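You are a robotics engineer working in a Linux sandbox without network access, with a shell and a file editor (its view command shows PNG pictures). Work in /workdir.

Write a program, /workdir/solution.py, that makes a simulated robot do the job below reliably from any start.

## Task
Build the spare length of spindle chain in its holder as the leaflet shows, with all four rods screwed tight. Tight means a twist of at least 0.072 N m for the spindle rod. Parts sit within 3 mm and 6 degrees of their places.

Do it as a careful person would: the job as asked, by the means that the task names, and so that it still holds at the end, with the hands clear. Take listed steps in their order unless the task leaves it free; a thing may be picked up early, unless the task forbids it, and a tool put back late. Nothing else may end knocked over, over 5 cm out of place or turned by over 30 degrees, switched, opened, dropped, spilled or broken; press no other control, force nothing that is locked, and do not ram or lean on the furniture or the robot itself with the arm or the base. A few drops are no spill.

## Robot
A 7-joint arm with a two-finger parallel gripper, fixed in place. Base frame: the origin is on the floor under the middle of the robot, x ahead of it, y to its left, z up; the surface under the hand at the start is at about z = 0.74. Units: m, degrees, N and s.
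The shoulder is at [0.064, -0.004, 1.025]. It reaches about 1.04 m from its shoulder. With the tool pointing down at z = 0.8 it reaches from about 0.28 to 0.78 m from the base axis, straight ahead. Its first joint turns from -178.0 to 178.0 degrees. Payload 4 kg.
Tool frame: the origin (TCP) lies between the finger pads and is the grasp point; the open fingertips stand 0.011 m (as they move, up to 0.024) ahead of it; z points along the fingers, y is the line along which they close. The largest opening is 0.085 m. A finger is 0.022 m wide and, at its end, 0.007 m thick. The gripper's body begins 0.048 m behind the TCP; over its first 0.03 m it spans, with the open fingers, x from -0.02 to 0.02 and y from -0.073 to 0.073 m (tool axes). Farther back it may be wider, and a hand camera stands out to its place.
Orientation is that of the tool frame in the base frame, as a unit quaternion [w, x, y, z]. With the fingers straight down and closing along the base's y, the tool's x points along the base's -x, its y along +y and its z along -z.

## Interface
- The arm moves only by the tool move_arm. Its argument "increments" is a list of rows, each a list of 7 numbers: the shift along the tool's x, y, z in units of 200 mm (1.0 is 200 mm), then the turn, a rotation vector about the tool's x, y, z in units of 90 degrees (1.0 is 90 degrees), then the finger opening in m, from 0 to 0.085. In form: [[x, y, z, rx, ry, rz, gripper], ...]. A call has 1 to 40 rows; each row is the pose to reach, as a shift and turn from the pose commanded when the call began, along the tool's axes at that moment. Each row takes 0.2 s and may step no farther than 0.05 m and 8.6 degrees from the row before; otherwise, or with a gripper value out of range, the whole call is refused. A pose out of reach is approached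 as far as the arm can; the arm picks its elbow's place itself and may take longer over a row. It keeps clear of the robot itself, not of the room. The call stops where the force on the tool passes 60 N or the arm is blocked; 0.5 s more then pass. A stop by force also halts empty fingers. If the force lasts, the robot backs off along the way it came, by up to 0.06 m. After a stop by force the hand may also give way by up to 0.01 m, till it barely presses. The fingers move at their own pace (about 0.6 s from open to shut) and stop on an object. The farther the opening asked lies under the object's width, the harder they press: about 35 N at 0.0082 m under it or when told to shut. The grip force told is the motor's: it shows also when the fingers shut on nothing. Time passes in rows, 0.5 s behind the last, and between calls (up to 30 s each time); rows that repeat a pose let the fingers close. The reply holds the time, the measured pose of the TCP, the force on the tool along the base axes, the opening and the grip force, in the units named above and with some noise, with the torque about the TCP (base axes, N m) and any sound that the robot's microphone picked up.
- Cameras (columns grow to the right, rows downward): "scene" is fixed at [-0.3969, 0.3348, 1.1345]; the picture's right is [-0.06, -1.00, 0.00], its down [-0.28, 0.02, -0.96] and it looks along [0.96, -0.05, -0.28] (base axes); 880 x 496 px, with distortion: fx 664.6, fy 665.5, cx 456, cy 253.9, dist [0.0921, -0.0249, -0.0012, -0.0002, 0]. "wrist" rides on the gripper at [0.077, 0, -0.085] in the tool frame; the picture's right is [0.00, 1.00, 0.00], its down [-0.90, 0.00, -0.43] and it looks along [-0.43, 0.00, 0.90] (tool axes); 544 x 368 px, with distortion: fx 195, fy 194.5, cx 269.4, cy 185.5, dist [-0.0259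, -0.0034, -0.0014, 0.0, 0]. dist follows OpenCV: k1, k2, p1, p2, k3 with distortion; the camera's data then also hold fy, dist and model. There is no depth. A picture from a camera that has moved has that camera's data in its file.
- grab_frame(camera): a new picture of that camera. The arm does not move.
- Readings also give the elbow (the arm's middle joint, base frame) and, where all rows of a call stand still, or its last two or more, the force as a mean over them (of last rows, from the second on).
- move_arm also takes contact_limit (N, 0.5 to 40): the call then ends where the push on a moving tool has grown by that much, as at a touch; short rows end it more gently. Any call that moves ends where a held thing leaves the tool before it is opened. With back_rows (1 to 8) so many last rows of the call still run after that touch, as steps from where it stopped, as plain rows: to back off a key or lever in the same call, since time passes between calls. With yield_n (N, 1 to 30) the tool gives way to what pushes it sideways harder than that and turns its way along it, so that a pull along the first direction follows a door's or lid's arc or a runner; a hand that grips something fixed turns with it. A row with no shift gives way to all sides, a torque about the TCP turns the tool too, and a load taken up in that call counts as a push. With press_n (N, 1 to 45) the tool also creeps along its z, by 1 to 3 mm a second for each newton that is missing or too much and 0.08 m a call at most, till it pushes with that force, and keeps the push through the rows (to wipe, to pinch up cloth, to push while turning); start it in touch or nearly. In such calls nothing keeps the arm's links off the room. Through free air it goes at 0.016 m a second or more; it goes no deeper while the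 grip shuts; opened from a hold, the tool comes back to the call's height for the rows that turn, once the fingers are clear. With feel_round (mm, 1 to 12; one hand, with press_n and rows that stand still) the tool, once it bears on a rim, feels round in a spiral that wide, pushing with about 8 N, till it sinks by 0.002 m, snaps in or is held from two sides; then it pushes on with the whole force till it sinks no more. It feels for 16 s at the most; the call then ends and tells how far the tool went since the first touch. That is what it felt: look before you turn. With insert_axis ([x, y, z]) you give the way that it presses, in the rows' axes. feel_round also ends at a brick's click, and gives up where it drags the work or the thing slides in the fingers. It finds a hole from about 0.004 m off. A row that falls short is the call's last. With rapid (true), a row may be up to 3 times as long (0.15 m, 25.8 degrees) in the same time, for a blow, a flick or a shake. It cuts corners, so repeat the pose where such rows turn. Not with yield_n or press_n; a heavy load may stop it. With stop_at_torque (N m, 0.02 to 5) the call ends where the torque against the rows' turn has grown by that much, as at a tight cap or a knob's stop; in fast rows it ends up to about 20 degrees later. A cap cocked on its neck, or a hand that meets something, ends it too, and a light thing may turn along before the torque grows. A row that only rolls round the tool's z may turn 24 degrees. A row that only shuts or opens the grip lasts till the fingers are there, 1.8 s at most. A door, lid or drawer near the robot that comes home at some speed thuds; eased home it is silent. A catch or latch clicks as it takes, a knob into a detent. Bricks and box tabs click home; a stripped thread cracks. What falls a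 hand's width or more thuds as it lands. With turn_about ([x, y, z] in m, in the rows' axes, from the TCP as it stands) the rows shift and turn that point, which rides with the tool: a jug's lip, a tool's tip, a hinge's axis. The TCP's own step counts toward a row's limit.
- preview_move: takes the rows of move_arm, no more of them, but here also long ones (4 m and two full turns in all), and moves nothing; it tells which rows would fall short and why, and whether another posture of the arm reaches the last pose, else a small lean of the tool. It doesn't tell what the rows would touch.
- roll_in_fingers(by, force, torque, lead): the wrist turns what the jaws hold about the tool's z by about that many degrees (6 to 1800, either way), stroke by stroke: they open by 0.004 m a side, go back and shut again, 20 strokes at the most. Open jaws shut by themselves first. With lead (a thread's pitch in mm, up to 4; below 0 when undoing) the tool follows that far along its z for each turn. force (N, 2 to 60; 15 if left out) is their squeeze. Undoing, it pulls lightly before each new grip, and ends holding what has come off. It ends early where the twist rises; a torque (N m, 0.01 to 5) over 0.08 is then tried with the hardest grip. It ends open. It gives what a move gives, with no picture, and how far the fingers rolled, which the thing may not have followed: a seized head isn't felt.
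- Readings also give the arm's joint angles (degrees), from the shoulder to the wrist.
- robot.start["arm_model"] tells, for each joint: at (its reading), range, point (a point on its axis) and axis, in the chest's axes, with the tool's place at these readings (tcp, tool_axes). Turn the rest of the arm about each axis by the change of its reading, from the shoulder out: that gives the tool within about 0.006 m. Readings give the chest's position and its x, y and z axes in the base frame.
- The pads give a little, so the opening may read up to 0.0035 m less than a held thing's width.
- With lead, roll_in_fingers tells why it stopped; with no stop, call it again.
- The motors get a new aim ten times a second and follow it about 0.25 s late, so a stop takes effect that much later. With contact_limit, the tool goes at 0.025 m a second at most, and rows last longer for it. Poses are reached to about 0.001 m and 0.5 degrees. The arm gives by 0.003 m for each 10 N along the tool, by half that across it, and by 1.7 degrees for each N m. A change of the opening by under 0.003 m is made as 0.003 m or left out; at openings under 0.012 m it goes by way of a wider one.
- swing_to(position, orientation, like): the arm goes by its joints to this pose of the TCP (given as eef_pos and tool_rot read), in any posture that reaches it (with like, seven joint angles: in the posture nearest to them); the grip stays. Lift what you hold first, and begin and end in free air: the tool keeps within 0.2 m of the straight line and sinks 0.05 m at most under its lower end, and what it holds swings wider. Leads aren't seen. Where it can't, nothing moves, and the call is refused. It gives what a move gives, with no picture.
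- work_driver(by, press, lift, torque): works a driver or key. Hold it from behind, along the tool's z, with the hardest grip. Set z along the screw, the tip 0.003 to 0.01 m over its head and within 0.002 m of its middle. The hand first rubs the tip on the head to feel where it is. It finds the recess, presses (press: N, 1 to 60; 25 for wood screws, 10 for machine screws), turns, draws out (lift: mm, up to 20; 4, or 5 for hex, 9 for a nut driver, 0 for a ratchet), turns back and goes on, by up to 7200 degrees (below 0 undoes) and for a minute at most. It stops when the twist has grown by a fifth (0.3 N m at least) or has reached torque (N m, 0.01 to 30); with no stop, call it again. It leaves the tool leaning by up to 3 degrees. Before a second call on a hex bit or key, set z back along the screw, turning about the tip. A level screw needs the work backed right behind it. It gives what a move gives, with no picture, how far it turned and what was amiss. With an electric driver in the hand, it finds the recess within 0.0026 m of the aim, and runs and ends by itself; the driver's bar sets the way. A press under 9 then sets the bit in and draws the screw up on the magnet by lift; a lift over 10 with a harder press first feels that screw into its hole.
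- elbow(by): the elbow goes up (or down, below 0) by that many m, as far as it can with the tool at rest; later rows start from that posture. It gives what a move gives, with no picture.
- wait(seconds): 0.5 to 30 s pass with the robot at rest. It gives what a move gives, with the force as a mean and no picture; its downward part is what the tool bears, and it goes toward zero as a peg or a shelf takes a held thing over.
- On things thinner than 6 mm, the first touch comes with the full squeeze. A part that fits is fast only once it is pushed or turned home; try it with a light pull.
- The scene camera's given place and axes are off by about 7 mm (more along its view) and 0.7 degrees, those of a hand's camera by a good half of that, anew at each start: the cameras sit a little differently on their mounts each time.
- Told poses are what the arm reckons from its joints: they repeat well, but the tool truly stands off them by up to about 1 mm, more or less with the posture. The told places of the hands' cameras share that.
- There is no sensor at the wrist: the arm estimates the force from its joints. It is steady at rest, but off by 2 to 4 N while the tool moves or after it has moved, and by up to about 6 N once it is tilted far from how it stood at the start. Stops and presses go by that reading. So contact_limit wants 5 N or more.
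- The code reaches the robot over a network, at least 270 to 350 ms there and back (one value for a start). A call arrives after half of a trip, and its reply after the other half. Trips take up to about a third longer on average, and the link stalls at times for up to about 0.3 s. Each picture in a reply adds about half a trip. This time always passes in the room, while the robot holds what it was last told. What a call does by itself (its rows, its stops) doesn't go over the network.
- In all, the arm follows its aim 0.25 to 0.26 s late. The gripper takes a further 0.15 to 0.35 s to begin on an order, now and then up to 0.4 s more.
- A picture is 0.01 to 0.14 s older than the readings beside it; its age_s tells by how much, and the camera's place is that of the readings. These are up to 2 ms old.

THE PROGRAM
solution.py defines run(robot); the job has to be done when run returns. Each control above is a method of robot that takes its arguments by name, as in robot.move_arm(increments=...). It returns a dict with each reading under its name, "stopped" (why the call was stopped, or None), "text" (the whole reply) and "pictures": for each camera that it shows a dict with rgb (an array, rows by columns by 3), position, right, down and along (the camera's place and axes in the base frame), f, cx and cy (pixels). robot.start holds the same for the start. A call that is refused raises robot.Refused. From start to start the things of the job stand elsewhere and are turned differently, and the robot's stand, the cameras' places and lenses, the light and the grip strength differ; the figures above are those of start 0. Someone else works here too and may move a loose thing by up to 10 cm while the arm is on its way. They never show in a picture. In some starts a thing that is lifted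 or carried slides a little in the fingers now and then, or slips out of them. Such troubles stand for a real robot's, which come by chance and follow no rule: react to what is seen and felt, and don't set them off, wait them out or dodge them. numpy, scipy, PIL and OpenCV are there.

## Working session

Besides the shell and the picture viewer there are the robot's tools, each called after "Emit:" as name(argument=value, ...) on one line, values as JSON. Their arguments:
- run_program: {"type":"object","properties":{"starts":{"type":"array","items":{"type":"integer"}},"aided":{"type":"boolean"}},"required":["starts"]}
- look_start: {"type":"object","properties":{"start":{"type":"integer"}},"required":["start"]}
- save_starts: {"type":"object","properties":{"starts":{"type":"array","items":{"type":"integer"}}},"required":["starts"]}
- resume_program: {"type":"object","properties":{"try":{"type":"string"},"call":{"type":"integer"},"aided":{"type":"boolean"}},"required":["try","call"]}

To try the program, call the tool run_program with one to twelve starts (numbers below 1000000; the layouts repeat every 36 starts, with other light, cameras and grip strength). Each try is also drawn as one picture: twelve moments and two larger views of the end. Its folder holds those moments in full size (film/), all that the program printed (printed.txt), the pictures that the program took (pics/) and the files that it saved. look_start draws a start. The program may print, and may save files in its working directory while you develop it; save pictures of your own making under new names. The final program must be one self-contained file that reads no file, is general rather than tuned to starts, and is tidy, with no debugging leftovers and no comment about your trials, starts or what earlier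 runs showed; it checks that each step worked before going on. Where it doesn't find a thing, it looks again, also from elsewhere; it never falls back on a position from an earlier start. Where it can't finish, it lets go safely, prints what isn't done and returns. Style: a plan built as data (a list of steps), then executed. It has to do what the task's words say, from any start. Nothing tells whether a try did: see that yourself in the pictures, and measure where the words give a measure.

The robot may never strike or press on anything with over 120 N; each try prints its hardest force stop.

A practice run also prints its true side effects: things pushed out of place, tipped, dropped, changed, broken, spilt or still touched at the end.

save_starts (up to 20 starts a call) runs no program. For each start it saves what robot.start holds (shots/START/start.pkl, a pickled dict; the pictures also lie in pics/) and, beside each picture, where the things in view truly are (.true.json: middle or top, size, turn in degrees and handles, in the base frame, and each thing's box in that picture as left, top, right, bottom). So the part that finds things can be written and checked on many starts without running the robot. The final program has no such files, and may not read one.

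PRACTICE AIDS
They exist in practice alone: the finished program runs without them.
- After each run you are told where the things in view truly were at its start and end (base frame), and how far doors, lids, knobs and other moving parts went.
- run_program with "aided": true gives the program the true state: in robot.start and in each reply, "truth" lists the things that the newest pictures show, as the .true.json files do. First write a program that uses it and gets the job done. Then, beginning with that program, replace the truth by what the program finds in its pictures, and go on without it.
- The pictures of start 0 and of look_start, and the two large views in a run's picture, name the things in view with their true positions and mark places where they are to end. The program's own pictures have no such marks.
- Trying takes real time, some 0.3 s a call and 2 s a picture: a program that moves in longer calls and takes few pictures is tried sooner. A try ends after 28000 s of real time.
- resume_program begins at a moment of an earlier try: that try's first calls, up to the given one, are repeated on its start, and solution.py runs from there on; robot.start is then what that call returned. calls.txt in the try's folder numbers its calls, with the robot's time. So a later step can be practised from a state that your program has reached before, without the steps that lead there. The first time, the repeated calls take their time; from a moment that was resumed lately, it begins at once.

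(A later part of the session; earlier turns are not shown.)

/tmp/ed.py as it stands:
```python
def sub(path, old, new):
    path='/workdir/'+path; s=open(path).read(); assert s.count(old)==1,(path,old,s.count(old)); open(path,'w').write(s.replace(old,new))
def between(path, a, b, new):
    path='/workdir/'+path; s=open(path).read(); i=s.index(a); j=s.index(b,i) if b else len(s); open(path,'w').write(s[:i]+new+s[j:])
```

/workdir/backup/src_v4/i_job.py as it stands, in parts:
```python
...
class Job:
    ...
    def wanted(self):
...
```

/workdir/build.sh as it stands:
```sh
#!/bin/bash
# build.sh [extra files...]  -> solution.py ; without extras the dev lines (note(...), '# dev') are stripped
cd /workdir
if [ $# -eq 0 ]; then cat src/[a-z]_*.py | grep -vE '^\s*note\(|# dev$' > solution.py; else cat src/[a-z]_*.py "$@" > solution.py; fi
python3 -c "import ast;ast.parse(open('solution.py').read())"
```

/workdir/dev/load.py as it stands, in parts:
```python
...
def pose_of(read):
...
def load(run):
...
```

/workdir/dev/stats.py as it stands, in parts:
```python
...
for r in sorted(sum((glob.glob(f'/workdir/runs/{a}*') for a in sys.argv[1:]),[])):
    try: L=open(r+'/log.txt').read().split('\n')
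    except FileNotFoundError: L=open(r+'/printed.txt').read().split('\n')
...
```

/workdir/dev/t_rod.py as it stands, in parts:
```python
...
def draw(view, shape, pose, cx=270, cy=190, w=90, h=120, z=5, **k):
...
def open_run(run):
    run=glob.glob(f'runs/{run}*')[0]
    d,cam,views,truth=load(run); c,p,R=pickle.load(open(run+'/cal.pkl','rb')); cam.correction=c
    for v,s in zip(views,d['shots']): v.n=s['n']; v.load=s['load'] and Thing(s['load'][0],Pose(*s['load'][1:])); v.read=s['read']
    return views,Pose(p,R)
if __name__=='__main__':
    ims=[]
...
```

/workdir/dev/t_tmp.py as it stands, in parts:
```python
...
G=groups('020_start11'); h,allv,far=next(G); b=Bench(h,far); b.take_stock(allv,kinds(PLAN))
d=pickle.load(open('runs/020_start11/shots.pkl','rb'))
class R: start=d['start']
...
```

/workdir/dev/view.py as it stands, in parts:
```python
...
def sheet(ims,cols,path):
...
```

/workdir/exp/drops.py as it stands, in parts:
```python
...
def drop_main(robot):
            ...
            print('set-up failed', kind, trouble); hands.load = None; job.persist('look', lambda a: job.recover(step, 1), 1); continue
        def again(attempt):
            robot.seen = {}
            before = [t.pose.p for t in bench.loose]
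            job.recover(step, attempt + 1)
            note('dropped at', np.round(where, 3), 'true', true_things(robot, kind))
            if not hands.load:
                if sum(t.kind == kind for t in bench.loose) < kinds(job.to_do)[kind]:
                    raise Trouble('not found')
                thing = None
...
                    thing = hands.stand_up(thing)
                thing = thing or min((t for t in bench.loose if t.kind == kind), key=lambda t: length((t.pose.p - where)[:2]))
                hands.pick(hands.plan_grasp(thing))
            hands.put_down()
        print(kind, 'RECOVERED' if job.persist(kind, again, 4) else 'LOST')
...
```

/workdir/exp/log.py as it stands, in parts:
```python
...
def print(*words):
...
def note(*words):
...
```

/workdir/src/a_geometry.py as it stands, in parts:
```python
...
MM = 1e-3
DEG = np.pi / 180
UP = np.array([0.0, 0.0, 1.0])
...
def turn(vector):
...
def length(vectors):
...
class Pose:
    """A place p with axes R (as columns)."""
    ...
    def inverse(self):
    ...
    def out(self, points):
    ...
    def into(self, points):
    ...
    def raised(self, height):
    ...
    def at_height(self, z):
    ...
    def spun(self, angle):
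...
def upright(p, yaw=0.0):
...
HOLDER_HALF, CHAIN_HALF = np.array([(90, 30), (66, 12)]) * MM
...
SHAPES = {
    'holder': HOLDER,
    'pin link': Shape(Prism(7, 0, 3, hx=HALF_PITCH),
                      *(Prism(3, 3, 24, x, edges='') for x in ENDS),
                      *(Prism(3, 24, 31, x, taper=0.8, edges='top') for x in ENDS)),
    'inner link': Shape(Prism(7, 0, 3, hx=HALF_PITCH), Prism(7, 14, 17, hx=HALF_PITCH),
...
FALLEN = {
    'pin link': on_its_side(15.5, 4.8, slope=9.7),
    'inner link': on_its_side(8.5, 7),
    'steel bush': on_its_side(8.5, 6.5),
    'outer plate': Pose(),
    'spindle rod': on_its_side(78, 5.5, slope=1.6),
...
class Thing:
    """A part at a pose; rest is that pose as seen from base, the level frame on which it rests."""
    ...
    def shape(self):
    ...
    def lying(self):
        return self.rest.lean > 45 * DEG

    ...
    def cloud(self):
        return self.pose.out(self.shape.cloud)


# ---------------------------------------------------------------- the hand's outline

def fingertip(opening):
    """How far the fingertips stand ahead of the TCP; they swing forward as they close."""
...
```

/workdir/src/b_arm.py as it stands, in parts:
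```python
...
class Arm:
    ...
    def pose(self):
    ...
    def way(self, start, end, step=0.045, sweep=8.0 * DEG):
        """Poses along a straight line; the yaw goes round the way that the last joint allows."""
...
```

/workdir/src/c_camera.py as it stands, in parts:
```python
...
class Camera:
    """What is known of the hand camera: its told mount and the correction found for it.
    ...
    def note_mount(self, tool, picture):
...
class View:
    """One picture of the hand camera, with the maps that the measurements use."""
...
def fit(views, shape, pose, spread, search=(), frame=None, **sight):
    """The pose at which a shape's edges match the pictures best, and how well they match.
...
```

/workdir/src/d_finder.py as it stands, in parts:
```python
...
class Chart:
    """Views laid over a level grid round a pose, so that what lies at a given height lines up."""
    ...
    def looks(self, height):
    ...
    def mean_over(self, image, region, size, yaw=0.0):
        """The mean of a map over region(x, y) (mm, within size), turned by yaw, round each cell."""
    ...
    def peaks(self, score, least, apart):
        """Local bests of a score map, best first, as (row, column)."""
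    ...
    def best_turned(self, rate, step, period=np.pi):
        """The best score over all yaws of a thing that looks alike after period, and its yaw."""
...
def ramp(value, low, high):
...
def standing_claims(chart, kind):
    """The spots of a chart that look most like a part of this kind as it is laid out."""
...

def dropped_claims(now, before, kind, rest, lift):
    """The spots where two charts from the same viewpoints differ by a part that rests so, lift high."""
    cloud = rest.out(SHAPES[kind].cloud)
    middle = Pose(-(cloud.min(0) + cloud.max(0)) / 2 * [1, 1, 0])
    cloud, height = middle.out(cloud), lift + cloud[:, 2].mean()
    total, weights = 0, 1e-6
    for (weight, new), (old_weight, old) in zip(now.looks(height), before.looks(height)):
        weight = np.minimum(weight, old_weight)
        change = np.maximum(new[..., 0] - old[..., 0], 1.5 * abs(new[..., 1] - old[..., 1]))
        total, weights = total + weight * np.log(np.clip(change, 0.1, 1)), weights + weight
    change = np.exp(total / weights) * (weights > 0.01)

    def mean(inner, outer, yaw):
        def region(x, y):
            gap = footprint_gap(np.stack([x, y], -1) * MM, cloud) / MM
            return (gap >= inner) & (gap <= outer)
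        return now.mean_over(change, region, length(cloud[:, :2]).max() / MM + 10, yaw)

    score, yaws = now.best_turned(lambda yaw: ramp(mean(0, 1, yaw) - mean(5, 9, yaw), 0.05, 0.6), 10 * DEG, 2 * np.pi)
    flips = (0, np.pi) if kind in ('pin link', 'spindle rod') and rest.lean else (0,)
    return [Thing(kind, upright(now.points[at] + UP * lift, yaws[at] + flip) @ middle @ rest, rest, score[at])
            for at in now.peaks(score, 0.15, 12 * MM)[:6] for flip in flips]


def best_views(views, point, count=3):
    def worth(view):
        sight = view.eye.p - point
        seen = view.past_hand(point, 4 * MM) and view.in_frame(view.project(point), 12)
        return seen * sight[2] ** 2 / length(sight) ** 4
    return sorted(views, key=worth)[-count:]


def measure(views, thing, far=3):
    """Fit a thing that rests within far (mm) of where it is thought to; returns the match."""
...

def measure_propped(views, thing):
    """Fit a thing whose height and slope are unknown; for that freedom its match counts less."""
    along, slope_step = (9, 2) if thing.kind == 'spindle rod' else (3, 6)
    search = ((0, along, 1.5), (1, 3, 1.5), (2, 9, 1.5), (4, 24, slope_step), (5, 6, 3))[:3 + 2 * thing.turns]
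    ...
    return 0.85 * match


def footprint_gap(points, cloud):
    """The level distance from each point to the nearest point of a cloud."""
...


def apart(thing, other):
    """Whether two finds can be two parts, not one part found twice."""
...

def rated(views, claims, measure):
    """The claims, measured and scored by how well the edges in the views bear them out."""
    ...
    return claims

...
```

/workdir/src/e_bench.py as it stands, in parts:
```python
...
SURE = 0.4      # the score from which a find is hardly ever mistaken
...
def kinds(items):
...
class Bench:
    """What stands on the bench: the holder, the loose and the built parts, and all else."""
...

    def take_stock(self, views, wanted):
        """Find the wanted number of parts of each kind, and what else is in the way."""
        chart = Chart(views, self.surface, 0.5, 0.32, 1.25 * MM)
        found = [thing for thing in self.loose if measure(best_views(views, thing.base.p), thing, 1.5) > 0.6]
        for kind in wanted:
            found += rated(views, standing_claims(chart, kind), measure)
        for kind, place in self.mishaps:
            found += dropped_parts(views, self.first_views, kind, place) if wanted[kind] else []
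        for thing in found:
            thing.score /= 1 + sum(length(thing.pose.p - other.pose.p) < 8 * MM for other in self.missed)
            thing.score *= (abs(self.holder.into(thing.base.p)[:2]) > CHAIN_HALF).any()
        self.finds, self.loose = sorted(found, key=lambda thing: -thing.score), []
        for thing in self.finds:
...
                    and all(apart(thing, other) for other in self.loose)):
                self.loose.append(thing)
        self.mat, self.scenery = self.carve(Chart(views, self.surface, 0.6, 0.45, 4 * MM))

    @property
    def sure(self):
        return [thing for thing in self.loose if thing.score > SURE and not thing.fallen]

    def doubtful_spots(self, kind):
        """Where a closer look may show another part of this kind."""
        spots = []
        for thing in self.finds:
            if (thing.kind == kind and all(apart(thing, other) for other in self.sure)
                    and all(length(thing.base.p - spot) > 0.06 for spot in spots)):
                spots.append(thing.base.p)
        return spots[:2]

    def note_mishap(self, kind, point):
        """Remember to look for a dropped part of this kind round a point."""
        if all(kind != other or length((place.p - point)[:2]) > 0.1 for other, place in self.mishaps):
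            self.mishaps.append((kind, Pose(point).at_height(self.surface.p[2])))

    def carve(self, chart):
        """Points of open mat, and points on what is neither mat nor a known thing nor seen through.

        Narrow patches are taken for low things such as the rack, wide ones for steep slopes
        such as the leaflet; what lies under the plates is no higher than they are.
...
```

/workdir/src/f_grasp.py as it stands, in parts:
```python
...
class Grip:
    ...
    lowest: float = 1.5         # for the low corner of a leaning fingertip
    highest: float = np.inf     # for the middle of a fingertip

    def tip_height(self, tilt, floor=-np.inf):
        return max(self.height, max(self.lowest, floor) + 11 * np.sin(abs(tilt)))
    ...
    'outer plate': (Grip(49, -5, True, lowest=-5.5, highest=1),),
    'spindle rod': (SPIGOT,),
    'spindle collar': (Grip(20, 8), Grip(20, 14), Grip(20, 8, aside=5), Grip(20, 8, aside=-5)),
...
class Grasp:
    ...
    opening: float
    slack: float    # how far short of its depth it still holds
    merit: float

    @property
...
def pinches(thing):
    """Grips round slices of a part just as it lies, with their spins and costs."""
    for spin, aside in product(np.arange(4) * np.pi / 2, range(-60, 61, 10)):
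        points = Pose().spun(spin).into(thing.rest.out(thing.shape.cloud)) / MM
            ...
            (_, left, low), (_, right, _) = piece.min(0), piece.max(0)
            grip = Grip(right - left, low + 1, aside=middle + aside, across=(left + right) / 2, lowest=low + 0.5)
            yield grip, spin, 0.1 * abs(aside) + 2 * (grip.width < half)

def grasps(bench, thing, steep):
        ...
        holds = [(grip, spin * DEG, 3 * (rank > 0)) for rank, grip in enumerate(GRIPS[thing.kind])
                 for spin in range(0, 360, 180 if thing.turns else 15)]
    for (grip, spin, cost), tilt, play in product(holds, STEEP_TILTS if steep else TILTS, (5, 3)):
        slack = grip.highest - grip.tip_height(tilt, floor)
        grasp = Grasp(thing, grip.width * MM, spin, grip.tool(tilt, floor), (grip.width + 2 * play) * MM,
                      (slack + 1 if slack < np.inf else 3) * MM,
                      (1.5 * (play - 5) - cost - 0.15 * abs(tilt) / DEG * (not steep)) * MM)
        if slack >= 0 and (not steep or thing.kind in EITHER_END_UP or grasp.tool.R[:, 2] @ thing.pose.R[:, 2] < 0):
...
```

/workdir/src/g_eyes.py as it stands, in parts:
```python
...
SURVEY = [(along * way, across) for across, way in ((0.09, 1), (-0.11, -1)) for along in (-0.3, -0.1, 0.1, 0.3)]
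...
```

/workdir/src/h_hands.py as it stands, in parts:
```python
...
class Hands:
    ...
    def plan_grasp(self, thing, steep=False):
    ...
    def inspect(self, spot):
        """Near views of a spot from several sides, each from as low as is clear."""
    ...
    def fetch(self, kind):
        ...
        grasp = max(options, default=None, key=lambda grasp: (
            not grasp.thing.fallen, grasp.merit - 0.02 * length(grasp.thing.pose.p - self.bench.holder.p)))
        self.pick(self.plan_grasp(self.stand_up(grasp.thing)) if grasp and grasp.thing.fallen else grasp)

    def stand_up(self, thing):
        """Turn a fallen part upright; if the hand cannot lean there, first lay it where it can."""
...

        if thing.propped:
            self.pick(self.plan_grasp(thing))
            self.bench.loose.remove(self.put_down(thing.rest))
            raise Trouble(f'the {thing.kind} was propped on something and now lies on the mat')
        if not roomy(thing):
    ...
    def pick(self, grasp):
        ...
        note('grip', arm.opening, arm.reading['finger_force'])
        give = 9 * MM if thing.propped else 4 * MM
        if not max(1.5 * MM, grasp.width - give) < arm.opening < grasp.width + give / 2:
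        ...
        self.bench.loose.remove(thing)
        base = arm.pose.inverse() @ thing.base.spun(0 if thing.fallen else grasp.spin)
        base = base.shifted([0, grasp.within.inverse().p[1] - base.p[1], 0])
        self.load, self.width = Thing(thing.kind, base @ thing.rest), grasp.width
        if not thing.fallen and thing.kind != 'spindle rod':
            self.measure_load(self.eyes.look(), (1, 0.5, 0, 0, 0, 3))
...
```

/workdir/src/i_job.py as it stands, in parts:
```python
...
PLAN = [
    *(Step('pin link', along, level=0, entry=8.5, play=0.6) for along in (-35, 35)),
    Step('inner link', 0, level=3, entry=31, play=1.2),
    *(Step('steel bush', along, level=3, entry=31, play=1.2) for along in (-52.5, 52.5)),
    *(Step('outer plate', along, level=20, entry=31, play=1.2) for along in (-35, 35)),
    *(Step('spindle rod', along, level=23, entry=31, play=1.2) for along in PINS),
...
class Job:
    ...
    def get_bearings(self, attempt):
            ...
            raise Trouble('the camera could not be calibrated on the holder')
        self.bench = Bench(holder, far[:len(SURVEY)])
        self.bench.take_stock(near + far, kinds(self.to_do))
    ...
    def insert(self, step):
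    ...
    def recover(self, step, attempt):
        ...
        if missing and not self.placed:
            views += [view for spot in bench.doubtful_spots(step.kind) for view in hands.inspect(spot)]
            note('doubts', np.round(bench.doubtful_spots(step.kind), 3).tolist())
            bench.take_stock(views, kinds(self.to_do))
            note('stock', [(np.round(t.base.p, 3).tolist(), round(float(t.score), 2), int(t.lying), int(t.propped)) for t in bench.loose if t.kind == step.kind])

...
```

```bash
cd /workdir; python3 - <<'E'
import sys; sys.path.insert(0,'/tmp')
from ed import *
between('src/d_finder.py',"def dropped_claims(","def best_views",'''def rests(kind):
    """The ways in which a dropped part may rest on the mat, each with a shift to its middle."""
    for rest in [FALLEN[kind]] + [Pose()] * (kind not in ('outer plate', 'spindle rod')):
        cloud = rest.out(SHAPES[kind].cloud)
        yield rest, Pose(-(cloud.min(0) + cloud.max(0)) / 2 * [1, 1, 0])


def dropped_claims(now, before, kind):
    """The spots where two charts from the same viewpoints differ by a part of this kind."""
    for rest, middle in rests(kind):
        cloud, total, weights = (middle @ rest).out(SHAPES[kind].cloud), 0, 1e-6
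        height = cloud[:, 2].mean() + 3 * MM
        for (weight, new), (old_weight, old) in zip(now.looks(height), before.looks(height)):
            weight = np.minimum(weight, old_weight)
            change = np.maximum(new[..., 0] - old[..., 0], 1.5 * new[..., 0] * abs(new[..., 1] - old[..., 1]))
            total, weights = total + weight * np.log(np.clip(change, 0.1, 1)), weights + weight
        change = np.exp(total / weights) * (weights > 0.01)

        def mean(inner, outer, yaw):
            def region(x, y):
                gap = footprint_gap(np.stack([x, y], -1) * MM, cloud) / MM
                return (gap >= inner) & (gap <= outer)
            return now.mean_over(change, region, length(cloud[:, :2]).max() / MM + 10, yaw)

        score, yaws = now.best_turned(lambda yaw: ramp(mean(0, 1, yaw) - mean(5, 9, yaw), 0.05, 0.6), 10 * DEG, 2 * np.pi)
        for at in now.peaks(score, 0.1, 12 * MM)[:6]:
            yield Thing(kind, upright(now.points[at], yaws[at]) @ middle @ rest, rest, score[at])


''')
between('src/d_finder.py',"def measure_propped(","def footprint_gap",'''def locate(views, claim, mat, hiders):
    """The best fit round a claim of a part that lies free on the mat (at that height) or propped."""
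    kind, rod, fits = claim.kind, claim.kind == 'spindle rod', []
    spot, pitch = upright(claim.middle, claim.base.yaw).at_height(mat), 8 if rod else 20
    for rest, middle in rests(kind):
        turns = Thing(kind, rest, rest).turns
        yaws = (0, 180) if rod else range(0, 360 if kind == 'pin link' else 180, 20) if turns else (0,)
        for yaw, (slope, lift) in product(yaws, ((0, 0), (0, 12), (pitch, 0), (-pitch, 0))[:4 if turns else 2]):
            frame, propped = spot.spun(yaw * DEG) @ Pose(R=turn([0, slope * DEG, 0])), bool(slope or lift)
            thing = Thing(kind, frame @ middle @ rest, rest, propped=propped)
            rise = mat + lift * MM - thing.cloud[:, 2].min()
            search = [(0, 21 if rod else 10.5, 1.5), (1, 7.5, 1.5)] + [(5, 9, 3)] * turns
            search += [(2, 4, 2), (4, pitch / 3, pitch / 6 if rod else pitch / 3)][:propped * (1 + turns)]
            spread = (12, 8, 5 * propped, 8 * propped * (not thing.shape.round), 10 * propped * turns, 10 * turns)
            thing.pose, match = fit(views, thing.shape, thing.pose.raised(rise), spread, search, frame.raised(rise),
                                    hiders=hiders)
            if propped:
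                base = upright(thing.base.p, thing.base.yaw).at_height(thing.cloud[:, 2].min())
                thing.rest = base.inverse() @ thing.pose
            thing.score = match - 0.12 * propped
            fits.append(thing)
    return max(fits, key=lambda thing: thing.score)


''')
between('src/d_finder.py',"def rated(",None,'''def rated(views, thing):
    """A claim, measured and scored by how well the edges in the views bear it out."""
    match = measure(best_views(views, thing.base.p), thing)
    thing.score = np.sqrt(thing.score) * match * (0.7 if thing.kind == 'steel bush' else 1) * (1 if match > 0.4 else 0.4)
    return thing


''')
sub('src/a_geometry.py',"""        return self.pose.out(self.shape.cloud)
""","""        return self.pose.out(self.shape.cloud)

    @property
    def middle(self):
        return self.pose.out(UP * self.shape.cloud[:, 2].max() / 2)
""")
between('src/e_bench.py',"    def take_stock(","    def note_mishap(",'''    def take_stock(self, views, wanted):
        """Find the wanted number of parts of each kind, and what else is in the way."""
        chart = Chart(views, self.surface, 0.5, 0.32, 1.25 * MM)
        claims = [claim for kind in wanted for claim in standing_claims(chart, kind)]
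        for kind, place in self.mishaps:
            now, before = (Chart(each[:len(SURVEY)], place, 0.2, 0.2, 1.25 * MM) for each in (views, self.first_views))
            claims += dropped_claims(now, before, kind) if wanted[kind] else []
        self.finds = [thing for thing in self.loose if measure(best_views(views, thing.base.p), thing, 1.5) > 0.6]
        self.finds += [rated(views, claim) for claim in claims]
        for thing in self.finds:
            thing.score /= 1 + sum(length(thing.pose.p - other.pose.p) < 8 * MM for other in self.missed)
        self.choose(views, wanted)

    def choose(self, views, wanted):
        """Take the best of the finds off the chain for the loose parts."""
        self.finds = [thing for thing in sorted(self.finds, key=lambda thing: -thing.score)
                      if (abs(self.holder.into(thing.middle)[:2]) > CHAIN_HALF).any()]
        self.loose = []
        for thing in self.finds:
            if (thing.score > 0.15 and kinds(self.loose)[thing.kind] < wanted[thing.kind]
                    and all(apart(thing, other) for other in self.loose)):
                self.loose.append(thing)
        self.mat, self.scenery = self.carve(Chart(views, self.surface, 0.6, 0.45, 4 * MM))

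    @property
    def sure(self):
        return [thing for thing in self.loose if thing.score > SURE and not thing.fallen]

    def doubts(self, kind):
        """The likeliest finds of this kind that are not sure, each at a place of its own."""
        doubts = []
        for thing in self.finds:
            if (thing.kind == kind and all(apart(thing, other) for other in self.sure)
                    and all(length(thing.middle - other.middle) > 0.02 for other in doubts)):
                doubts.append(thing)
        return doubts[:3]

    def settle_doubt(self, claim, views):
        """Replace the unsure finds round a claim by what near views show there; true if that is a part."""
        near = [thing for thing in self.sure + self.built if length(thing.middle - claim.middle) < 0.12]
        thing = locate(views, claim, self.surface.p[2], near + [Thing('holder', self.holder)])
        note('located', np.round(claim.middle, 3), np.round(thing.middle, 3), thing.score, round(thing.pose.lean / DEG), thing.propped)
        found = thing.score > 0.45 and all(apart(thing, other) for other in near)
        self.finds = [thing] * found + [other for other in self.finds if other in near or other.kind != claim.kind
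                                        or length(other.middle - claim.middle) > 0.02]
        self.missed += [claim] * (not found)
        return found

''')
sub('src/i_job.py',"Bench(holder, far[:len(SURVEY)])","Bench(holder, far)")
between('src/i_job.py',"            views += [view for spot","            note('stock', [(np","""            for claim in bench.doubts(step.kind):
                if bench.settle_doubt(claim, hands.inspect(claim.middle)):
                    break
            bench.choose(views, kinds(self.to_do))
""")
# grasps
sub('src/f_grasp.py',"range(-60, 61, 10)","range(-64, 65, 4)")
sub('src/f_grasp.py',"lowest=low + 0.5)\n","lowest=low + 0.5,\n                        rough=True)\n")
sub('src/f_grasp.py',"    highest: float = np.inf     # for the middle of a fingertip\n","    highest: float = np.inf     # for the middle of a fingertip\n    rough: bool = False         # good only for moving the part to a better place\n")
sub('src/f_grasp.py',"0.1 * abs(aside) + 2 * (grip.width < half)","0.1 * abs(aside) + 2 * (grip.width < half) + 8 * (not thing.fallen)")
sub('src/f_grasp.py',"                 for spin in range(0, 360, 180 if thing.turns else 15)]\n","                 for spin in range(0, 360, 180 if thing.turns else 15)]\n        holds += pinches(thing) if thing.kind == 'outer plate' and floor > -1 else []\n")
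sub('src/f_grasp.py',"    slack: float    # how far short of its depth it still holds\n","    slack: float    # how far short of its depth it still holds\n    rough: bool\n")
sub('src/f_grasp.py',"else 3) * MM,\n","else 3) * MM, grip.rough,\n")
sub('src/h_hands.py',"not grasp.thing.fallen, grasp.merit","not grasp.rough, grasp.merit")
sub('src/h_hands.py',"if grasp and grasp.thing.fallen else grasp","if grasp and grasp.rough else grasp")
sub('src/h_hands.py',"        if thing.propped:\n            self.pick","        if thing.propped or not thing.lying:\n            self.pick")
sub('src/h_hands.py',"was propped on something and now lies on the mat","has been moved to open mat and has to be found again")
sub('src/h_hands.py',"give = 9 * MM if thing.propped else 4 * MM","give = (9 if grasp.rough else 4) * MM")
sub('src/h_hands.py',"if not thing.fallen and thing.kind != 'spindle rod':","if not (grasp.rough or thing.lying or thing.kind == 'spindle rod'):")
sub('src/h_hands.py',"thing.base.spun(0 if thing.fallen else grasp.spin)","thing.base.spun(0 if grasp.rough or thing.lying else grasp.spin)")
E
./build.sh exp/log.py exp/drops.py; cd dev; cat > t_drop.py <<'E'
from t_rod import *
import re,solution
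solution.note=lambda *w: print('      ',*w)
def replay(run,want):
    r=f'runs/{run}'; d=pickle.load(open(r+'/shots.pkl','rb')); c,p,R=pickle.load(open(r+'/cal.pkl','rb')); cam=Camera(); cam.correction=c; h=Pose(p,R)
    for s in d['shots']: cam.note_mount(pose_of(s['read']),s['pic'])
    V=lambda ss:[View(s['pic'],cam,s['read']['opening']) for s in ss]
    first=V([s for s in d['shots'] if s['tag']=='']); log=open(r+'/log.txt').read()
    stocks=[int(n) for n in re.findall(r'(\d+) stock True',log)]
    for m in re.finditer(r'(\d+) doubts \[\[(.*?)\]',log):
        n=int(m[1])
        if want and n not in want: continue
        n0=max(s for s in stocks if s<n); spot=np.array(m[2].split(','),float)
        near=[s for s in d['shots'] if n0<s['n']<=n and length((s['read']['eef_pos']-spot)[:2])<.01]
        far=[s for s in d['shots'] if s['n']<=n0]; k=0
        while far[-1-k]['read']['opening']>.083 and far[-1-k]['read']['eef_pos'][2]>.93 and k<23: k+=1
        far=far[-(23 if k==23 else 8):]; kind=far[-1]['tag']
        yield h,first,V(far),V(near),kind,spot,n,{tuple(t['centre']):t['tilt'] for s in far for t in s['truth'] or [] if t['name']==kind and length((t['centre']-spot)[:2])<.05}
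if __name__=='__main__':
    ims=[]; run=sys.argv[1]
    for h,first,far,near,kind,spot,n,truth in replay(run,list(map(int,sys.argv[2:]))):
        b=Bench(h,first[1:9]); b.note_mishap(kind,spot+[.03,.03,0]); t0=time.time(); b.take_stock(far,kinds(PLAN)); D=b.doubts(kind)
        print(run,n,kind,truth,'%.0fs'%(time.time()-t0),[(round(length((t.middle-spot)[:2])/MM),round(float(t.score),2)) for t in D],flush=True)
        D=[t for t in D if length((t.middle-spot)[:2])<.03]
        if D and near:
            t0=time.time(); ok=b.settle_doubt(D[0],near); t=b.finds[0] if ok else D[0]; print('      ',ok,'%.0fs'%(time.time()-t0))
            ims+=[draw(v,t.shape,t.pose,270,170,130 if kind!='spindle rod' else 200,100,2.4) if kind!='spindle rod' else draw(v,t.shape,t.pose,270,170,260,200,1.2) for v in near[:2]]
    sheet(ims,4,f'pics/{run}.png')
E
grep -c doubts runs/022*/log.txt; (python3 t_drop.py 022_start3607 > /tmp/a.txt 2>&1 & python3 t_drop.py 022_start3646 > /tmp/b.txt 2>&1; python3 t_drop.py 022_start3685 >> /tmp/b.txt 2>&1;  wait); cat /tmp/a.txt /tmp/b.txt | cut -c1-170
```

```text
runs/022_start3607/log.txt:11
runs/022_start3646/log.txt:9
runs/022_start3685/log.txt:7
022_start3607 85 steel bush {(0.527, 0.477, 0.746): 90} 19s [(0, 0.41)]
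Traceback (most recent call last):
  File "/workdir/dev/t_drop.py", line 26, in <module>
    t0=time.time(); ok=b.settle_doubt(D[0],near); t=b.finds[0] if ok else D[0]; print('      ',ok,'%.0fs'%(time.time()-t0))
                       ~~~~~~~~~~~~~~^^^^^^^^^^^
  File "/workdir/solution.py", line 1034, in settle_doubt
    thing = locate(views, claim, self.surface.p[2], near + [Thing('holder', self.holder)])
  File "/workdir/solution.py", line 935, in locate
    search = [(0, 21 if rod else 10.5, 1.5), (1, 7.5, 1.5)] + [(5, 9, 3)] * turns
                                                              ~~~~~~~~~~~~^~~~~~~
TypeError: can't multiply sequence by non-int of type 'numpy.bool'
022_start3646 74 steel bush {(0.522, 0.294, 0.746): 90} 19s [(2, 0.4), (458, 0.03)]
Traceback (most recent call last):
  File "/workdir/dev/t_drop.py", line 26, in <module>
    t0=time.time(); ok=b.settle_doubt(D[0],near); t=b.finds[0] if ok else D[0]; print('      ',ok,'%.0fs'%(time.time()-t0))
                       ~~~~~~~~~~~~~~^^^^^^^^^^^
  File "/workdir/solution.py", line 1034, in settle_doubt
    thing = locate(views, claim, self.surface.p[2], near + [Thing('holder', self.holder)])
  File "/workdir/solution.py", line 935, in locate
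    search = [(0, 21 if rod else 10.5, 1.5), (1, 7.5, 1.5)] + [(5, 9, 3)] * turns
                                                              ~~~~~~~~~~~~^~~~~~~
TypeError: can't multiply sequence by non-int of type 'numpy.bool'
022_start3685 83 steel bush {(0.57, 0.212, 0.746): 90} 17s [(0, 0.37), (503, 0.04)]
Traceback (most recent call last):
  File "/workdir/dev/t_drop.py", line 26, in <module>
    t0=time.time(); ok=b.settle_doubt(D[0],near); t=b.finds[0] if ok else D[0]; print('      ',ok,'%.0fs'%(time.time()-t0))
                       ~~~~~~~~~~~~~~^^^^^^^^^^^
  File "/workdir/solution.py", line 1034, in settle_doubt
    thing = locate(views, claim, self.surface.p[2], near + [Thing('holder', self.holder)])
  File "/workdir/solution.py", line 935, in locate
    search = [(0, 21 if rod else 10.5, 1.5), (1, 7.5, 1.5)] + [(5, 9, 3)] * turns
                                                              ~~~~~~~~~~~~^~~~~~~
TypeError: can't multiply sequence by non-int of type 'numpy.bool'
```

```bash
cd /workdir; python3 - <<'E'
import sys; sys.path.insert(0,'/tmp')
from ed import *
sub('src/a_geometry.py',"return self.rest.lean > 45 * DEG","return bool(self.rest.lean > 45 * DEG)")
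sub('src/e_bench.py',"found = thing.score > 0.45 and","found = bool(thing.score > 0.45) and")
E
./build.sh exp/log.py exp/drops.py; cd dev; (timeout 570 python3 t_drop.py 022_start3607 > /tmp/a.txt 2>&1 & timeout 570 sh -c 'python3 t_drop.py 022_start3646 74 137 275 417 492 ; python3 t_drop.py 022_start3685'  > /tmp/b.txt 2>&1;  wait); cat /tmp/a.txt /tmp/b.txt | cut -c1-170
```

```text
022_start3607 85 steel bush {(0.527, 0.477, 0.746): 90} 19s [(0, 0.41)]
       located [0.526 0.478 0.747] [0.526 0.477 0.747] 0.6074150167256689 90 False
       True 8s
022_start3607 155 steel bush {(0.527, 0.477, 0.746): 90} 32s [(1, 0.42)]
       located [0.526 0.477 0.747] [0.526 0.477 0.747] 0.5927109209341656 90 False
       True 6s
022_start3607 331 pin link {} 21s [(2, 0.46), (450, 0.12), (458, 0.12)]
       located [0.438 0.322 0.745] [0.443 0.326 0.745] 0.4614631988419145 80 False
       True 48s
022_start3607 406 pin link {} 30s [(0, 0.54), (449, 0.33), (445, 0.12)]
       located [0.437 0.316 0.745] [0.438 0.318 0.754] 0.5089298501292031 82 True
       True 51s
022_start3607 445 pin link {} 20s [(2, 0.44), (451, 0.11), (446, 0.1)]
       located [0.437 0.316 0.745] [0.437 0.318 0.753] 0.548119515513989 82 True
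       True 41s
022_start3607 507 pin link {} 35s [(2, 0.54), (540, 0.31), (449, 0.13)]
       located [0.437 0.316 0.745] [0.437 0.318 0.753] 0.5191924496068668 83 True
       True 50s
022_start3607 578 outer plate {} 18s [(6, 0.07), (283, 0.04)]
       located [0.359 0.517 0.742] [0.36  0.506 0.752] 0.6668757851888503 24 True
       True 12s
022_start3607 647 outer plate {} 41s [(7, 0.08), (32, 0.03), (436, 0.03)]
       located [0.361 0.516 0.742] [0.36  0.506 0.753] 0.6741951880632158 25 True
       True 11s
022_start3607 683 outer plate {} 23s [(10, 0.08), (279, 0.03)]
       located [0.358 0.517 0.742] [0.359 0.506 0.751] 0.6456508264565278 19 True
       True 13s
022_start3607 752 outer plate {} 35s [(7, 0.08), (432, 0.02)]
       located [0.361 0.516 0.742] [0.36  0.506 0.753] 0.6615820887929458 24 True
       True 10s
022_start3607 801 outer plate {} 24s [(159, 0.09), (221, 0.04), (240, 0.03)]
022_start3646 74 steel bush {(0.522, 0.294, 0.746): 90} 18s [(2, 0.4), (458, 0.03)]
       located [0.521 0.295 0.747] [0.522 0.294 0.746] 0.5513735381656287 90 False
       True 7s
022_start3646 137 steel bush {(0.522, 0.294, 0.746): 90} 31s [(1, 0.38), (507, 0.04)]
       located [0.52  0.295 0.747] [0.522 0.294 0.746] 0.5332900531399105 90 False
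       True 5s
022_start3646 417 pin link {} 21s [(6, 0.45), (509, 0.12), (504, 0.1)]
       located [0.431 0.254 0.745] [0.434 0.255 0.752] 0.5097186207437173 71 True
       True 47s
022_start3646 492 pin link {} 31s [(0, 0.7), (654, 0.39), (542, 0.32)]
       located [0.362 0.237 0.745] [0.363 0.237 0.745] 0.7147908380784502 80 False
       True 52s
022_start3685 83 steel bush {(0.57, 0.212, 0.746): 90} 19s [(0, 0.37), (503, 0.04)]
       located [0.57  0.214 0.747] [0.57  0.212 0.747] 0.5888253390361796 90 False
       True 8s
022_start3685 186 spindle collar {} 24s [(0, 1.0), (465, 0.06), (135, 0.05)]
       located [0.506 0.153 0.751] [0.506 0.153 0.751] 0.984 90 False
       True 7s
022_start3685 323 pin link {} 18s [(0, 0.58), (259, 0.3), (417, 0.11)]
       located [0.521 0.213 0.745] [0.521 0.213 0.745] 0.7114578487975675 80 False
       True 51s
022_start3685 394 pin link {} 38s [(0, 0.62), (523, 0.35), (259, 0.35)]
       located [0.521 0.213 0.745] [0.521 0.213 0.745] 0.686642858478422 80 False
       True 45s
022_start3685 442 pin link {} 21s [(1, 0.57), (254, 0.3), (141, 0.12)]
       located [0.52  0.218 0.745] [0.52  0.218 0.745] 0.7160654274554306 80 False
       True 46s
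022_start3685 513 pin link {} 36s [(2, 0.56), (251, 0.34), (526, 0.34)]
```

```bash
cd /workdir/dev; ls pics/022*; grep -n "doubts" runs/022_start3607/log.txt runs/022_start3646/log.txt runs/022_start3685/log.txt | tail -30 | cut -c1-120 | grep -E " (801|6[0-9][0-9]|7[0-9][0-9]) "; (timeout 280 python3 t_drop.py 022_start3607 85 406 578 683 > /tmp/a.txt 2>&1 & timeout 280 python3 t_drop.py 022_start3646 74 417 > /tmp/b.txt 2>&1; wait); python3 -c "
import cv2,numpy as np
a=cv2.imread('pics/022_start3607.png');b=cv2.imread('pics/022_start3646.png');cv2.imwrite('pics/a.png',np.vstack([a,b]))"
```

```text
pics/022_start3607.png
pics/022_start3646.png
runs/022_start3607/log.txt:114:   647 doubts [[0.354, 0.517, 0.748], [0.499, 0.482, 0.725]]
runs/022_start3607/log.txt:120:   683 doubts [[0.357, 0.507, 0.741], [0.503, 0.487, 0.746]]
runs/022_start3607/log.txt:126:   752 doubts [[0.354, 0.517, 0.747], [0.497, 0.485, 0.752]]
runs/022_start3607/log.txt:137:   801 doubts [[0.611, 0.432, 0.741], [0.215, 0.258, 0.746]]
runs/022_start3646/log.txt:127:   669 doubts [[0.657, 0.284, 0.74], [0.338, 0.082, 0.74]]
runs/022_start3685/log.txt:135:   745 doubts [[0.697, 0.319, 0.741], [0.17, 0.32, 0.746]]
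```

View /workdir/dev/pics/a.png

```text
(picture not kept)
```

```bash
cd /workdir; python3 - <<'E'
import sys; sys.path.insert(0,'/tmp')
from ed import *
sub('src/d_finder.py',"(1, 7.5, 1.5)]","(1, 9, 1.5)]")
sub('src/e_bench.py',"""        doubts = []
        for thing in self.finds:
""","""        def odds(thing):
            near = any(length(thing.middle - place.p) < 0.15 for other, place in self.mishaps if other == kind)
            return thing.score * (1 + 4 * near)

        doubts = []
        for thing in sorted(self.finds, key=odds, reverse=True):
""")
s=open('exp/drops.py').read()
s=s.replace("""                thing = None
                for thing in [t for t in bench.loose if t.kind == kind and t.fallen]:
                    thing = hands.stand_up(thing)
                thing = thing or min((t for t in bench.loose if t.kind == kind), key=lambda t: length((t.pose.p - where)[:2]))
                hands.pick(hands.plan_grasp(thing))
""","""                thing = min((t for t in bench.loose if t.kind == kind), key=lambda t: (not t.fallen, min(length(t.pose.p - p) for p in others + [UP]) < .01))
                grasp = hands.plan_grasp(thing)
                hands.pick(hands.plan_grasp(hands.stand_up(thing)) if grasp and grasp.rough else grasp)
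""").replace("        def again(attempt):","        others = [t.pose.p for t in bench.loose]\n        def again(attempt):")
open('exp/drops.py','w').write(s)
E
./build.sh exp/log.py exp/drops.py
```

```text
(no output)
```

Emit:
run_program(starts=[3607,3646,3685,3710], aided=true)

```text
start 3607: the program ran to its end; ended at 2857 s after 1112 calls; force stops 0; side effects: none; picture: runs/023_start3607/film.png
truly, at the start (base frame, m): inner link middle [0.284, 0.451, 0.748], turned 114.0 degrees; pin link middle [0.424, 0.327, 0.755], turned -11.0 degrees; steel bush middle [0.146, 0.468, 0.748], turned -162.0 degrees; outer plate middle [0.351, 0.536, 0.754], turned -44.0 degrees; pin link middle [0.372, 0.208, 0.755], turned 58.0 degrees; steel bush middle [0.346, 0.638, 0.748], turned 81.0 degrees; outer plate middle [0.377, 0.561, 0.754], turned -40.0 degrees; spindle collar middle [0.533, 0.436, 0.751], turned -30.0 degrees; spindle collar middle [0.654, 0.083, 0.751], turned 58.0 degrees; spindle collar middle [0.202, 0.351, 0.751], turned -111.0 degrees; spindle collar middle [0.517, 0.019, 0.751], turned -45.0 degrees; spindle rod middle [0.585, 0.341, 0.811], turned 135.0 degrees; spindle rod middle [0.619, 0.307, 0.811], turned 135.0 degrees; spindle rod middle [0.653, 0.273, 0.811], turned 135.0 degrees; spindle rod middle [0.687, 0.239, 0.811], turned 135.0 degrees
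truly, at the end (base frame, m): 
truly, parts that move: brown mailer left inner wall turns from 90 (shut) to 0 (open) degrees: 0 at the start, 0 to 0 on the way, 0 at the end
pin link: the pin link is no longer where it was
pin link: the pin link has been moved to open mat and has to be found again
pin link: the pin link is no longer where it was
pin link LOST
outer plate: the outer plate has been moved to open mat and has to be found again
outer plate: the outer plate has been moved to open mat and has to be found again
outer plate: the fingers missed the outer plate
outer plate: not found
outer plate LOST
spindle rod: the spindle rod has been moved to open mat and has to be found again
spindle rod: the spindle rod has been moved to open mat and has to be found again
spindle rod: the spindle rod has been moved to open mat and has to be found again
spindle rod: the spindle rod has been moved to open mat and has to be found again
spindle rod LOST

start 3646: the program ran to its end; ended at 1955 s after 811 calls; force stops 0; side effects: none; picture: runs/023_start3646/film.png
truly, at the start (base frame, m): inner link middle [0.204, 0.434, 0.748], turned 160.0 degrees; pin link middle [0.48, 0.104, 0.755], turned 58.0 degrees; steel bush middle [0.529, 0.314, 0.748], turned -39.0 degrees; outer plate middle [0.391, 0.437, 0.754], turned -43.0 degrees; pin link middle [0.348, 0.17, 0.755], turned -99.0 degrees; steel bush middle [0.352, 0.482, 0.748], turned 109.0 degrees; outer plate middle [0.416, 0.458, 0.754], turned -45.0 degrees; spindle collar middle [0.562, 0.414, 0.751], turned 69.0 degrees; spindle collar middle [0.379, 0.085, 0.751], turned 100.0 degrees; spindle collar middle [0.412, 0.163, 0.751], turned 49.0 degrees; spindle collar middle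 [0.678, 0.294, 0.751], turned -105.0 degrees; spindle rod middle [0.621, 0.235, 0.811], turned 135.0 degrees; spindle rod middle [0.655, 0.201, 0.811], turned 135.0 degrees; spindle rod middle [0.689, 0.167, 0.811], turned 135.0 degrees; spindle rod middle [0.723, 0.133, 0.811], turned 135.0 degrees
truly, at the end (base frame, m): 
truly, parts that move: brown mailer left inner wall turns from 90 (shut) to 0 (open) degrees: 0 at the start, 0 to 0 on the way, 0 at the end
steel bush RECOVERED
spindle collar RECOVERED
inner link RECOVERED
pin link: the fingers missed the pin link
pin link: the fingers missed the pin link
pin link RECOVERED
outer plate: the outer plate has been moved to open mat and has to be found again
outer plate RECOVERED
spindle rod: the spindle rod has been moved to open mat and has to be found again
spindle rod: the part slipped out of the fingers
spindle rod RECOVERED

start 3685: the program ran to its end; ended at 1734 s after 747 calls; force stops 0; side effects: none; picture: runs/023_start3685/film.png
truly, at the start (base frame, m): inner link middle [0.382, 0.306, 0.748], turned 41.0 degrees; pin link middle [0.523, 0.4, 0.755], turned -122.0 degrees; steel bush middle [0.595, 0.223, 0.748], turned 4.0 degrees; outer plate middle [0.423, 0.462, 0.754], turned -45.0 degrees; pin link middle [0.476, 0.215, 0.755], turned 35.0 degrees; steel bush middle [0.504, 0.266, 0.748], turned 173.0 degrees; outer plate middle [0.445, 0.487, 0.754], turned -50.0 degrees; spindle collar middle [0.541, 0.224, 0.751], turned -16.0 degrees; spindle collar middle [0.618, 0.1, 0.751], turned 176.0 degrees; spindle collar middle [0.351, 0.36, 0.751], turned 7.0 degrees; spindle collar middle [0.543, -0.025, 0.751], turned -116.0 degrees; spindle rod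 middle [0.656, 0.27, 0.811], turned 135.0 degrees; spindle rod middle [0.69, 0.236, 0.811], turned 135.0 degrees; spindle rod middle [0.724, 0.202, 0.811], turned 135.0 degrees; spindle rod middle [0.758, 0.168, 0.811], turned 135.0 degrees; leaflet middle [0.662, 0.56, 0.873], turned -53.0 degrees
truly, at the end (base frame, m): 
truly, parts that move: brown mailer left inner wall turns from 90 (shut) to 0 (open) degrees: 0 at the start, 0 to 0 on the way, 0 at the end
steel bush: the steel bush has been moved to open mat and has to be found again
steel bush: the steel bush has been moved to open mat and has to be found again
steel bush RECOVERED
spindle collar RECOVERED
set-up failed inner link the inner link is no longer where it was
pin link: the fingers missed the pin link
pin link RECOVERED
outer plate: the fingers missed the outer plate
outer plate: the outer plate has been moved to open mat and has to be found again
outer plate RECOVERED
spindle rod RECOVERED

start 3710: the program ran to its end; ended at 1507 s after 691 calls; force stops 0; side effects: none; picture: runs/023_start3710/film.png
truly, at the start (base frame, m): inner link middle [0.594, 0.284, 0.748], turned 133.0 degrees; pin link middle [0.312, 0.073, 0.755], turned 137.0 degrees; steel bush middle [0.614, -0.042, 0.748], turned -53.0 degrees; outer plate middle [0.522, 0.13, 0.754], turned -90.0 degrees; pin link middle [0.397, 0.231, 0.755], turned -57.0 degrees; steel bush middle [0.526, 0.196, 0.748], turned -143.0 degrees; outer plate middle [0.568, 0.13, 0.754], turned -90.0 degrees; spindle collar middle [0.675, -0.288, 0.751], turned -180.0 degrees; spindle collar middle [0.444, -0.015, 0.751], turned -128.0 degrees; spindle collar middle [0.347, -0.21, 0.751], turned -126.0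 degrees; spindle collar middle [0.35, -0.37, 0.751], turned -66.0 degrees; spindle rod middle [0.555, -0.173, 0.811], turned 90.0 degrees; spindle rod middle [0.555, -0.221, 0.811], turned 90.0 degrees; spindle rod middle [0.555, -0.269, 0.811], turned 90.0 degrees; spindle rod middle [0.555, -0.317, 0.811], turned 90.0 degrees; leaflet middle [0.769, 0.061, 0.873], turned -83.0 degrees
truly, at the end (base frame, m): 
truly, parts that move: brown mailer left inner wall turns from 90 (shut) to 0 (open) degrees: 0 at the start, 0 to 0 on the way, 0 at the end
steel bush: the steel bush is no longer where it was
steel bush RECOVERED
spindle collar RECOVERED
inner link RECOVERED
pin link RECOVERED
outer plate: the fingers missed the outer plate
outer plate: not found
outer plate: the part slipped out of the fingers
outer plate: not found
outer plate LOST
spindle rod RECOVERED
```

```bash
cd /workdir; f(){ grep -vE "^   [0-9]* (load|press|dropped|stock \[)" runs/$1/log.txt | sed 's/np.float64//g' | cut -c1-150 | awk "/STEP $2/{s=1} /STEP $3/{s=0} s"; }; f 023_start3607 "pin" "xxx"
```

```text
 347 STEP pin link
   349 look [0.4 0.7 0.0|0.0 0.0 0.4] 0.9618 41 0 11 -66
   351 reach False [0.1 0.0 0.1|-0.0 0.3 0.2] 1.599
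   352 grip 0.0408 32.4
   378 stock True [([0.422, 0.33, 0.741], 0.93, 0, 0), ([0.433, 0.333, 0.741], 0.44, 1, 0)]
   392 located [0.433 0.333 0.745] [0.422 0.329 0.756] 0.5587 0 False
   399 located [0.336 0.336 0.745] [0.328 0.342 0.766] 0.3056 2 True
   406 located [0.448 0.301 0.745] [0.454 0.308 0.745] 0.2453 80 False
pin link: not found
   454 stock True [([0.422, 0.33, 0.741], 0.93, 0, 0), ([0.704, -0.044, 0.741], 0.33, 0, 0)]
   465 located [0.433 0.331 0.745] [0.422 0.329 0.756] 0.5508 0 False
   472 located [0.326 0.343 0.756] [0.326 0.34  0.773] 0.512 8 True
   474 look [-0.0 0.5 -0.0|-0.1 -0.2 -1.7] 0.4585 48.84 0 8 -85
pin link: the pin link is no longer where it was
   492 stock True [([0.422, 0.33, 0.741], 0.93, 0, 0), ([0.339, 0.518, 0.741], 0.29, 0, 0)]
   506 located [0.326 0.341 0.773] [0.325 0.341 0.772] 0.5564 6 True
   508 look [0.3 0.1 0.0|0.0 0.0 -0.1] 0.7698 14.17 0 8 7
   513 reach False [-0.6 -0.1 8.5|0.1 0.2 0.1] 0.3566
   515 grip 0.014 32.7
   518 put [0.28944336 0.34081478 0.75856658] [-0.4 0.3 -14.2|0.0 0.0 0.0] 0 4
pin link: the pin link has been moved to open mat and has to be found again
   569 stock True [([0.422, 0.33, 0.741], 0.93, 0, 0), ([0.705, -0.044, 0.741], 0.33, 0, 0)]
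   580 located [0.433 0.332 0.745] [0.422 0.329 0.756] 0.5978 0 False
   587 located [0.293 0.366 0.745] [0.302 0.363 0.756] 0.6174 0 False
   594 located [0.31  0.357 0.745] [0.303 0.365 0.76 ] 0.5256 6 True
   596 look [-1.1 -0.6 0.0|0.0 0.0 0.1] 0.3669 41 32 -18 47
pin link: the pin link is no longer where it was
pin link LOST
 596 STEP outer plate
   598 look [0.2 -0.9 0.0|0.0 0.0 0.1] 0.7921 49 0 12 -16
   601 reach False [-0.2 -0.2 0.1|-0.1 0.2 -0.2] 2.018
   602 grip 0.0492 32.8
   626 stock True [([0.375, 0.56, 0.754], 0.71, 0, 0), ([0.364, 0.523, 0.741], 0.38, 0, 0)]
   640 located [0.364 0.523 0.742] [0.362 0.517 0.755] 0.6133 31 True
   643 look [-0.3 -0.1 0.1|0.5 -0.2 0.9] 0.7298 14.31 0 -1 84
   648 reach True [-0.5 -0.3 3.6|-0.0 -0.0 -0.0] 0.3627
   650 grip 0.014 32.8
   653 put [0.39686406 0.23977042 0.76346281] [-0.9 -0.7 -1.0|-0.3 0.2 0.0] 0 -5
outer plate: the outer plate has been moved to open mat and has to be found again
   704 stock True [([0.375, 0.561, 0.754], 0.71, 0, 0), ([0.41, 0.249, 0.741], 0.35, 0, 0)]
   718 located [0.41  0.249 0.742] [0.414 0.251 0.745] 0.7141 4 True
   721 look [0.1 0.1 -0.0|0.1 0.0 1.1] 0.8105 48.83 0 11 85
   723 reach True [0.4 0.5 4.6|0.0 0.3 -0.2] 2.009
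   725 grip 0.0492 32.7
   728 put [0.33608604 0.28396921 0.76015992] [0.0 0.4 -1.2|-0.1 -0.0 -0.2] 0 -1
outer plate: the outer plate has been moved to open mat and has to be found again
   749 stock True [([0.375, 0.56, 0.754], 0.71, 0, 0)]
   760 located [0.352 0.544 0.742] [0.347 0.533 0.742] 0.3621 0 False
   766 located [0.389 0.051 0.742] [0.39  0.059 0.742] 0.213 0 False
   773 located [0.147 0.323 0.755] [0.149 0.335 0.742] 0.512 0 False
   775 look [0.3 0.1 0.0|0.0 0.0 -0.4] 0.5526 48.73 0 -33 -31
   780 reach True [0.5 -0.5 3.0|-0.1 -0.0 -0.1] 1.137
   782 grip 0.0364 0.2
outer plate: the fingers missed the outer plate
   831 stock True [([0.375, 0.561, 0.754], 0.71, 0, 0)]
   845 located [0.137 0.27  0.742] [0.144 0.268 0.742] 0.2147 0 False
   852 located [0.199 0.208 0.742] [0.19  0.207 0.742] 0.2139 0 False
   859 located [0.076 0.364 0.742] [0.077 0.378 0.742] 0.2395 0 False
outer plate: not found
outer plate LOST
 859 STEP spindle rod
   861 look [-0.7 -0.2 0.0|0.0 0.0 0.0] 0.9592 6 0 12 -3
   866 reach False [-1.0 0.8 0.8|-0.0 0.1 -0.1] 0
   867 grip 0.0068 32.9
   890 stock True [([0.686, 0.24, 0.746], 0.97, 0, 0), ([0.652, 0.274, 0.746], 0.97, 0, 0), ([0.618, 0.308, 0.746], 0.96, 0, 0), ([0.625, 0.396, 0.741
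   904 located [0.613 0.394 0.746] [0.614 0.394 0.749] 0.5695 89 True
   906 look [-0.1 -0.0 -2.1|-0.0 -0.3 0.0] 0.6878 9.808 0 8 -26
   908 reach True [-0.0 0.1 5.2|0.0 0.0 -0.2] 0.1658
   910 grip 0.0108 32.6
   913 put [0.43381053 0.24760578 0.76237318] [-0.6 -0.8 -1.9|-0.1 -0.3 0.2] 0 -3
spindle rod: the spindle rod has been moved to open mat and has to be found again
   964 stock True [([0.686, 0.24, 0.746], 0.97, 0, 0), ([0.652, 0.274, 0.746], 0.97, 0, 0), ([0.618, 0.307, 0.746], 0.96, 0, 0), ([0.439, 0.253, 0.741
   978 located [0.429 0.247 0.746] [0.429 0.247 0.749] 0.6611 89 True
   980 look [0.1 -0.0 -2.3|0.0 -0.4 0.0] 0.696 9.808 0 10 -4
   985 reach True [-0.5 -0.0 5.2|0.1 0.0 -0.1] 0.1658
   987 grip 0.0108 32.6
   990 put [0.27475884 0.44519081 0.76364448] [0.6 -0.0 -1.5|-0.1 0.1 0.0] 0 -4
spindle rod: the spindle rod has been moved to open mat and has to be found again
   1011 stock True [([0.686, 0.24, 0.746], 0.97, 0, 0), ([0.652, 0.274, 0.746], 0.97, 0, 0), ([0.618, 0.308, 0.746], 0.96, 0, 0), ([0.28, 0.456, 0.741
   1022 located [0.275 0.446 0.746] [0.275 0.447 0.749] 0.66 89 True
   1024 look [0.0 -0.0 -2.0|-0.0 -0.1 0.0] 0.7243 9.808 0 10 -4
   1029 reach True [-0.3 -0.4 5.5|0.0 0.0 0.2] 0.1658
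   1031 grip 0.0108 32.9
   1034 put [0.42979385 0.24531785 0.7621507 ] [0.5 -0.7 -1.8|-0.1 -0.2 -0.3] 0 -4
spindle rod: the spindle rod has been moved to open mat and has to be found again
   1085 stock True [([0.686, 0.24, 0.746], 0.97, 0, 0), ([0.652, 0.274, 0.746], 0.97, 0, 0), ([0.618, 0.307, 0.746], 0.96, 0, 0), ([0.439, 0.251, 0.74
   1099 located [0.429 0.245 0.746] [0.429 0.245 0.748] 0.6511 89 True
   1101 look [-0.0 -0.0 -2.2|0.0 -0.4 0.0] 0.678 9.808 0 10 -3
   1104 reach True [0.2 -0.8 4.9|0.2 -0.2 0.0] 0.1658
   1106 grip 0.0108 32.8
   1109 put [0.27505582 0.44568507 0.76300452] [0.0 0.2 -1.5|-0.3 0.1 -0.0] 0 -4
spindle rod: the spindle rod has been moved to open mat and has to be found again
spindle rod LOST
```

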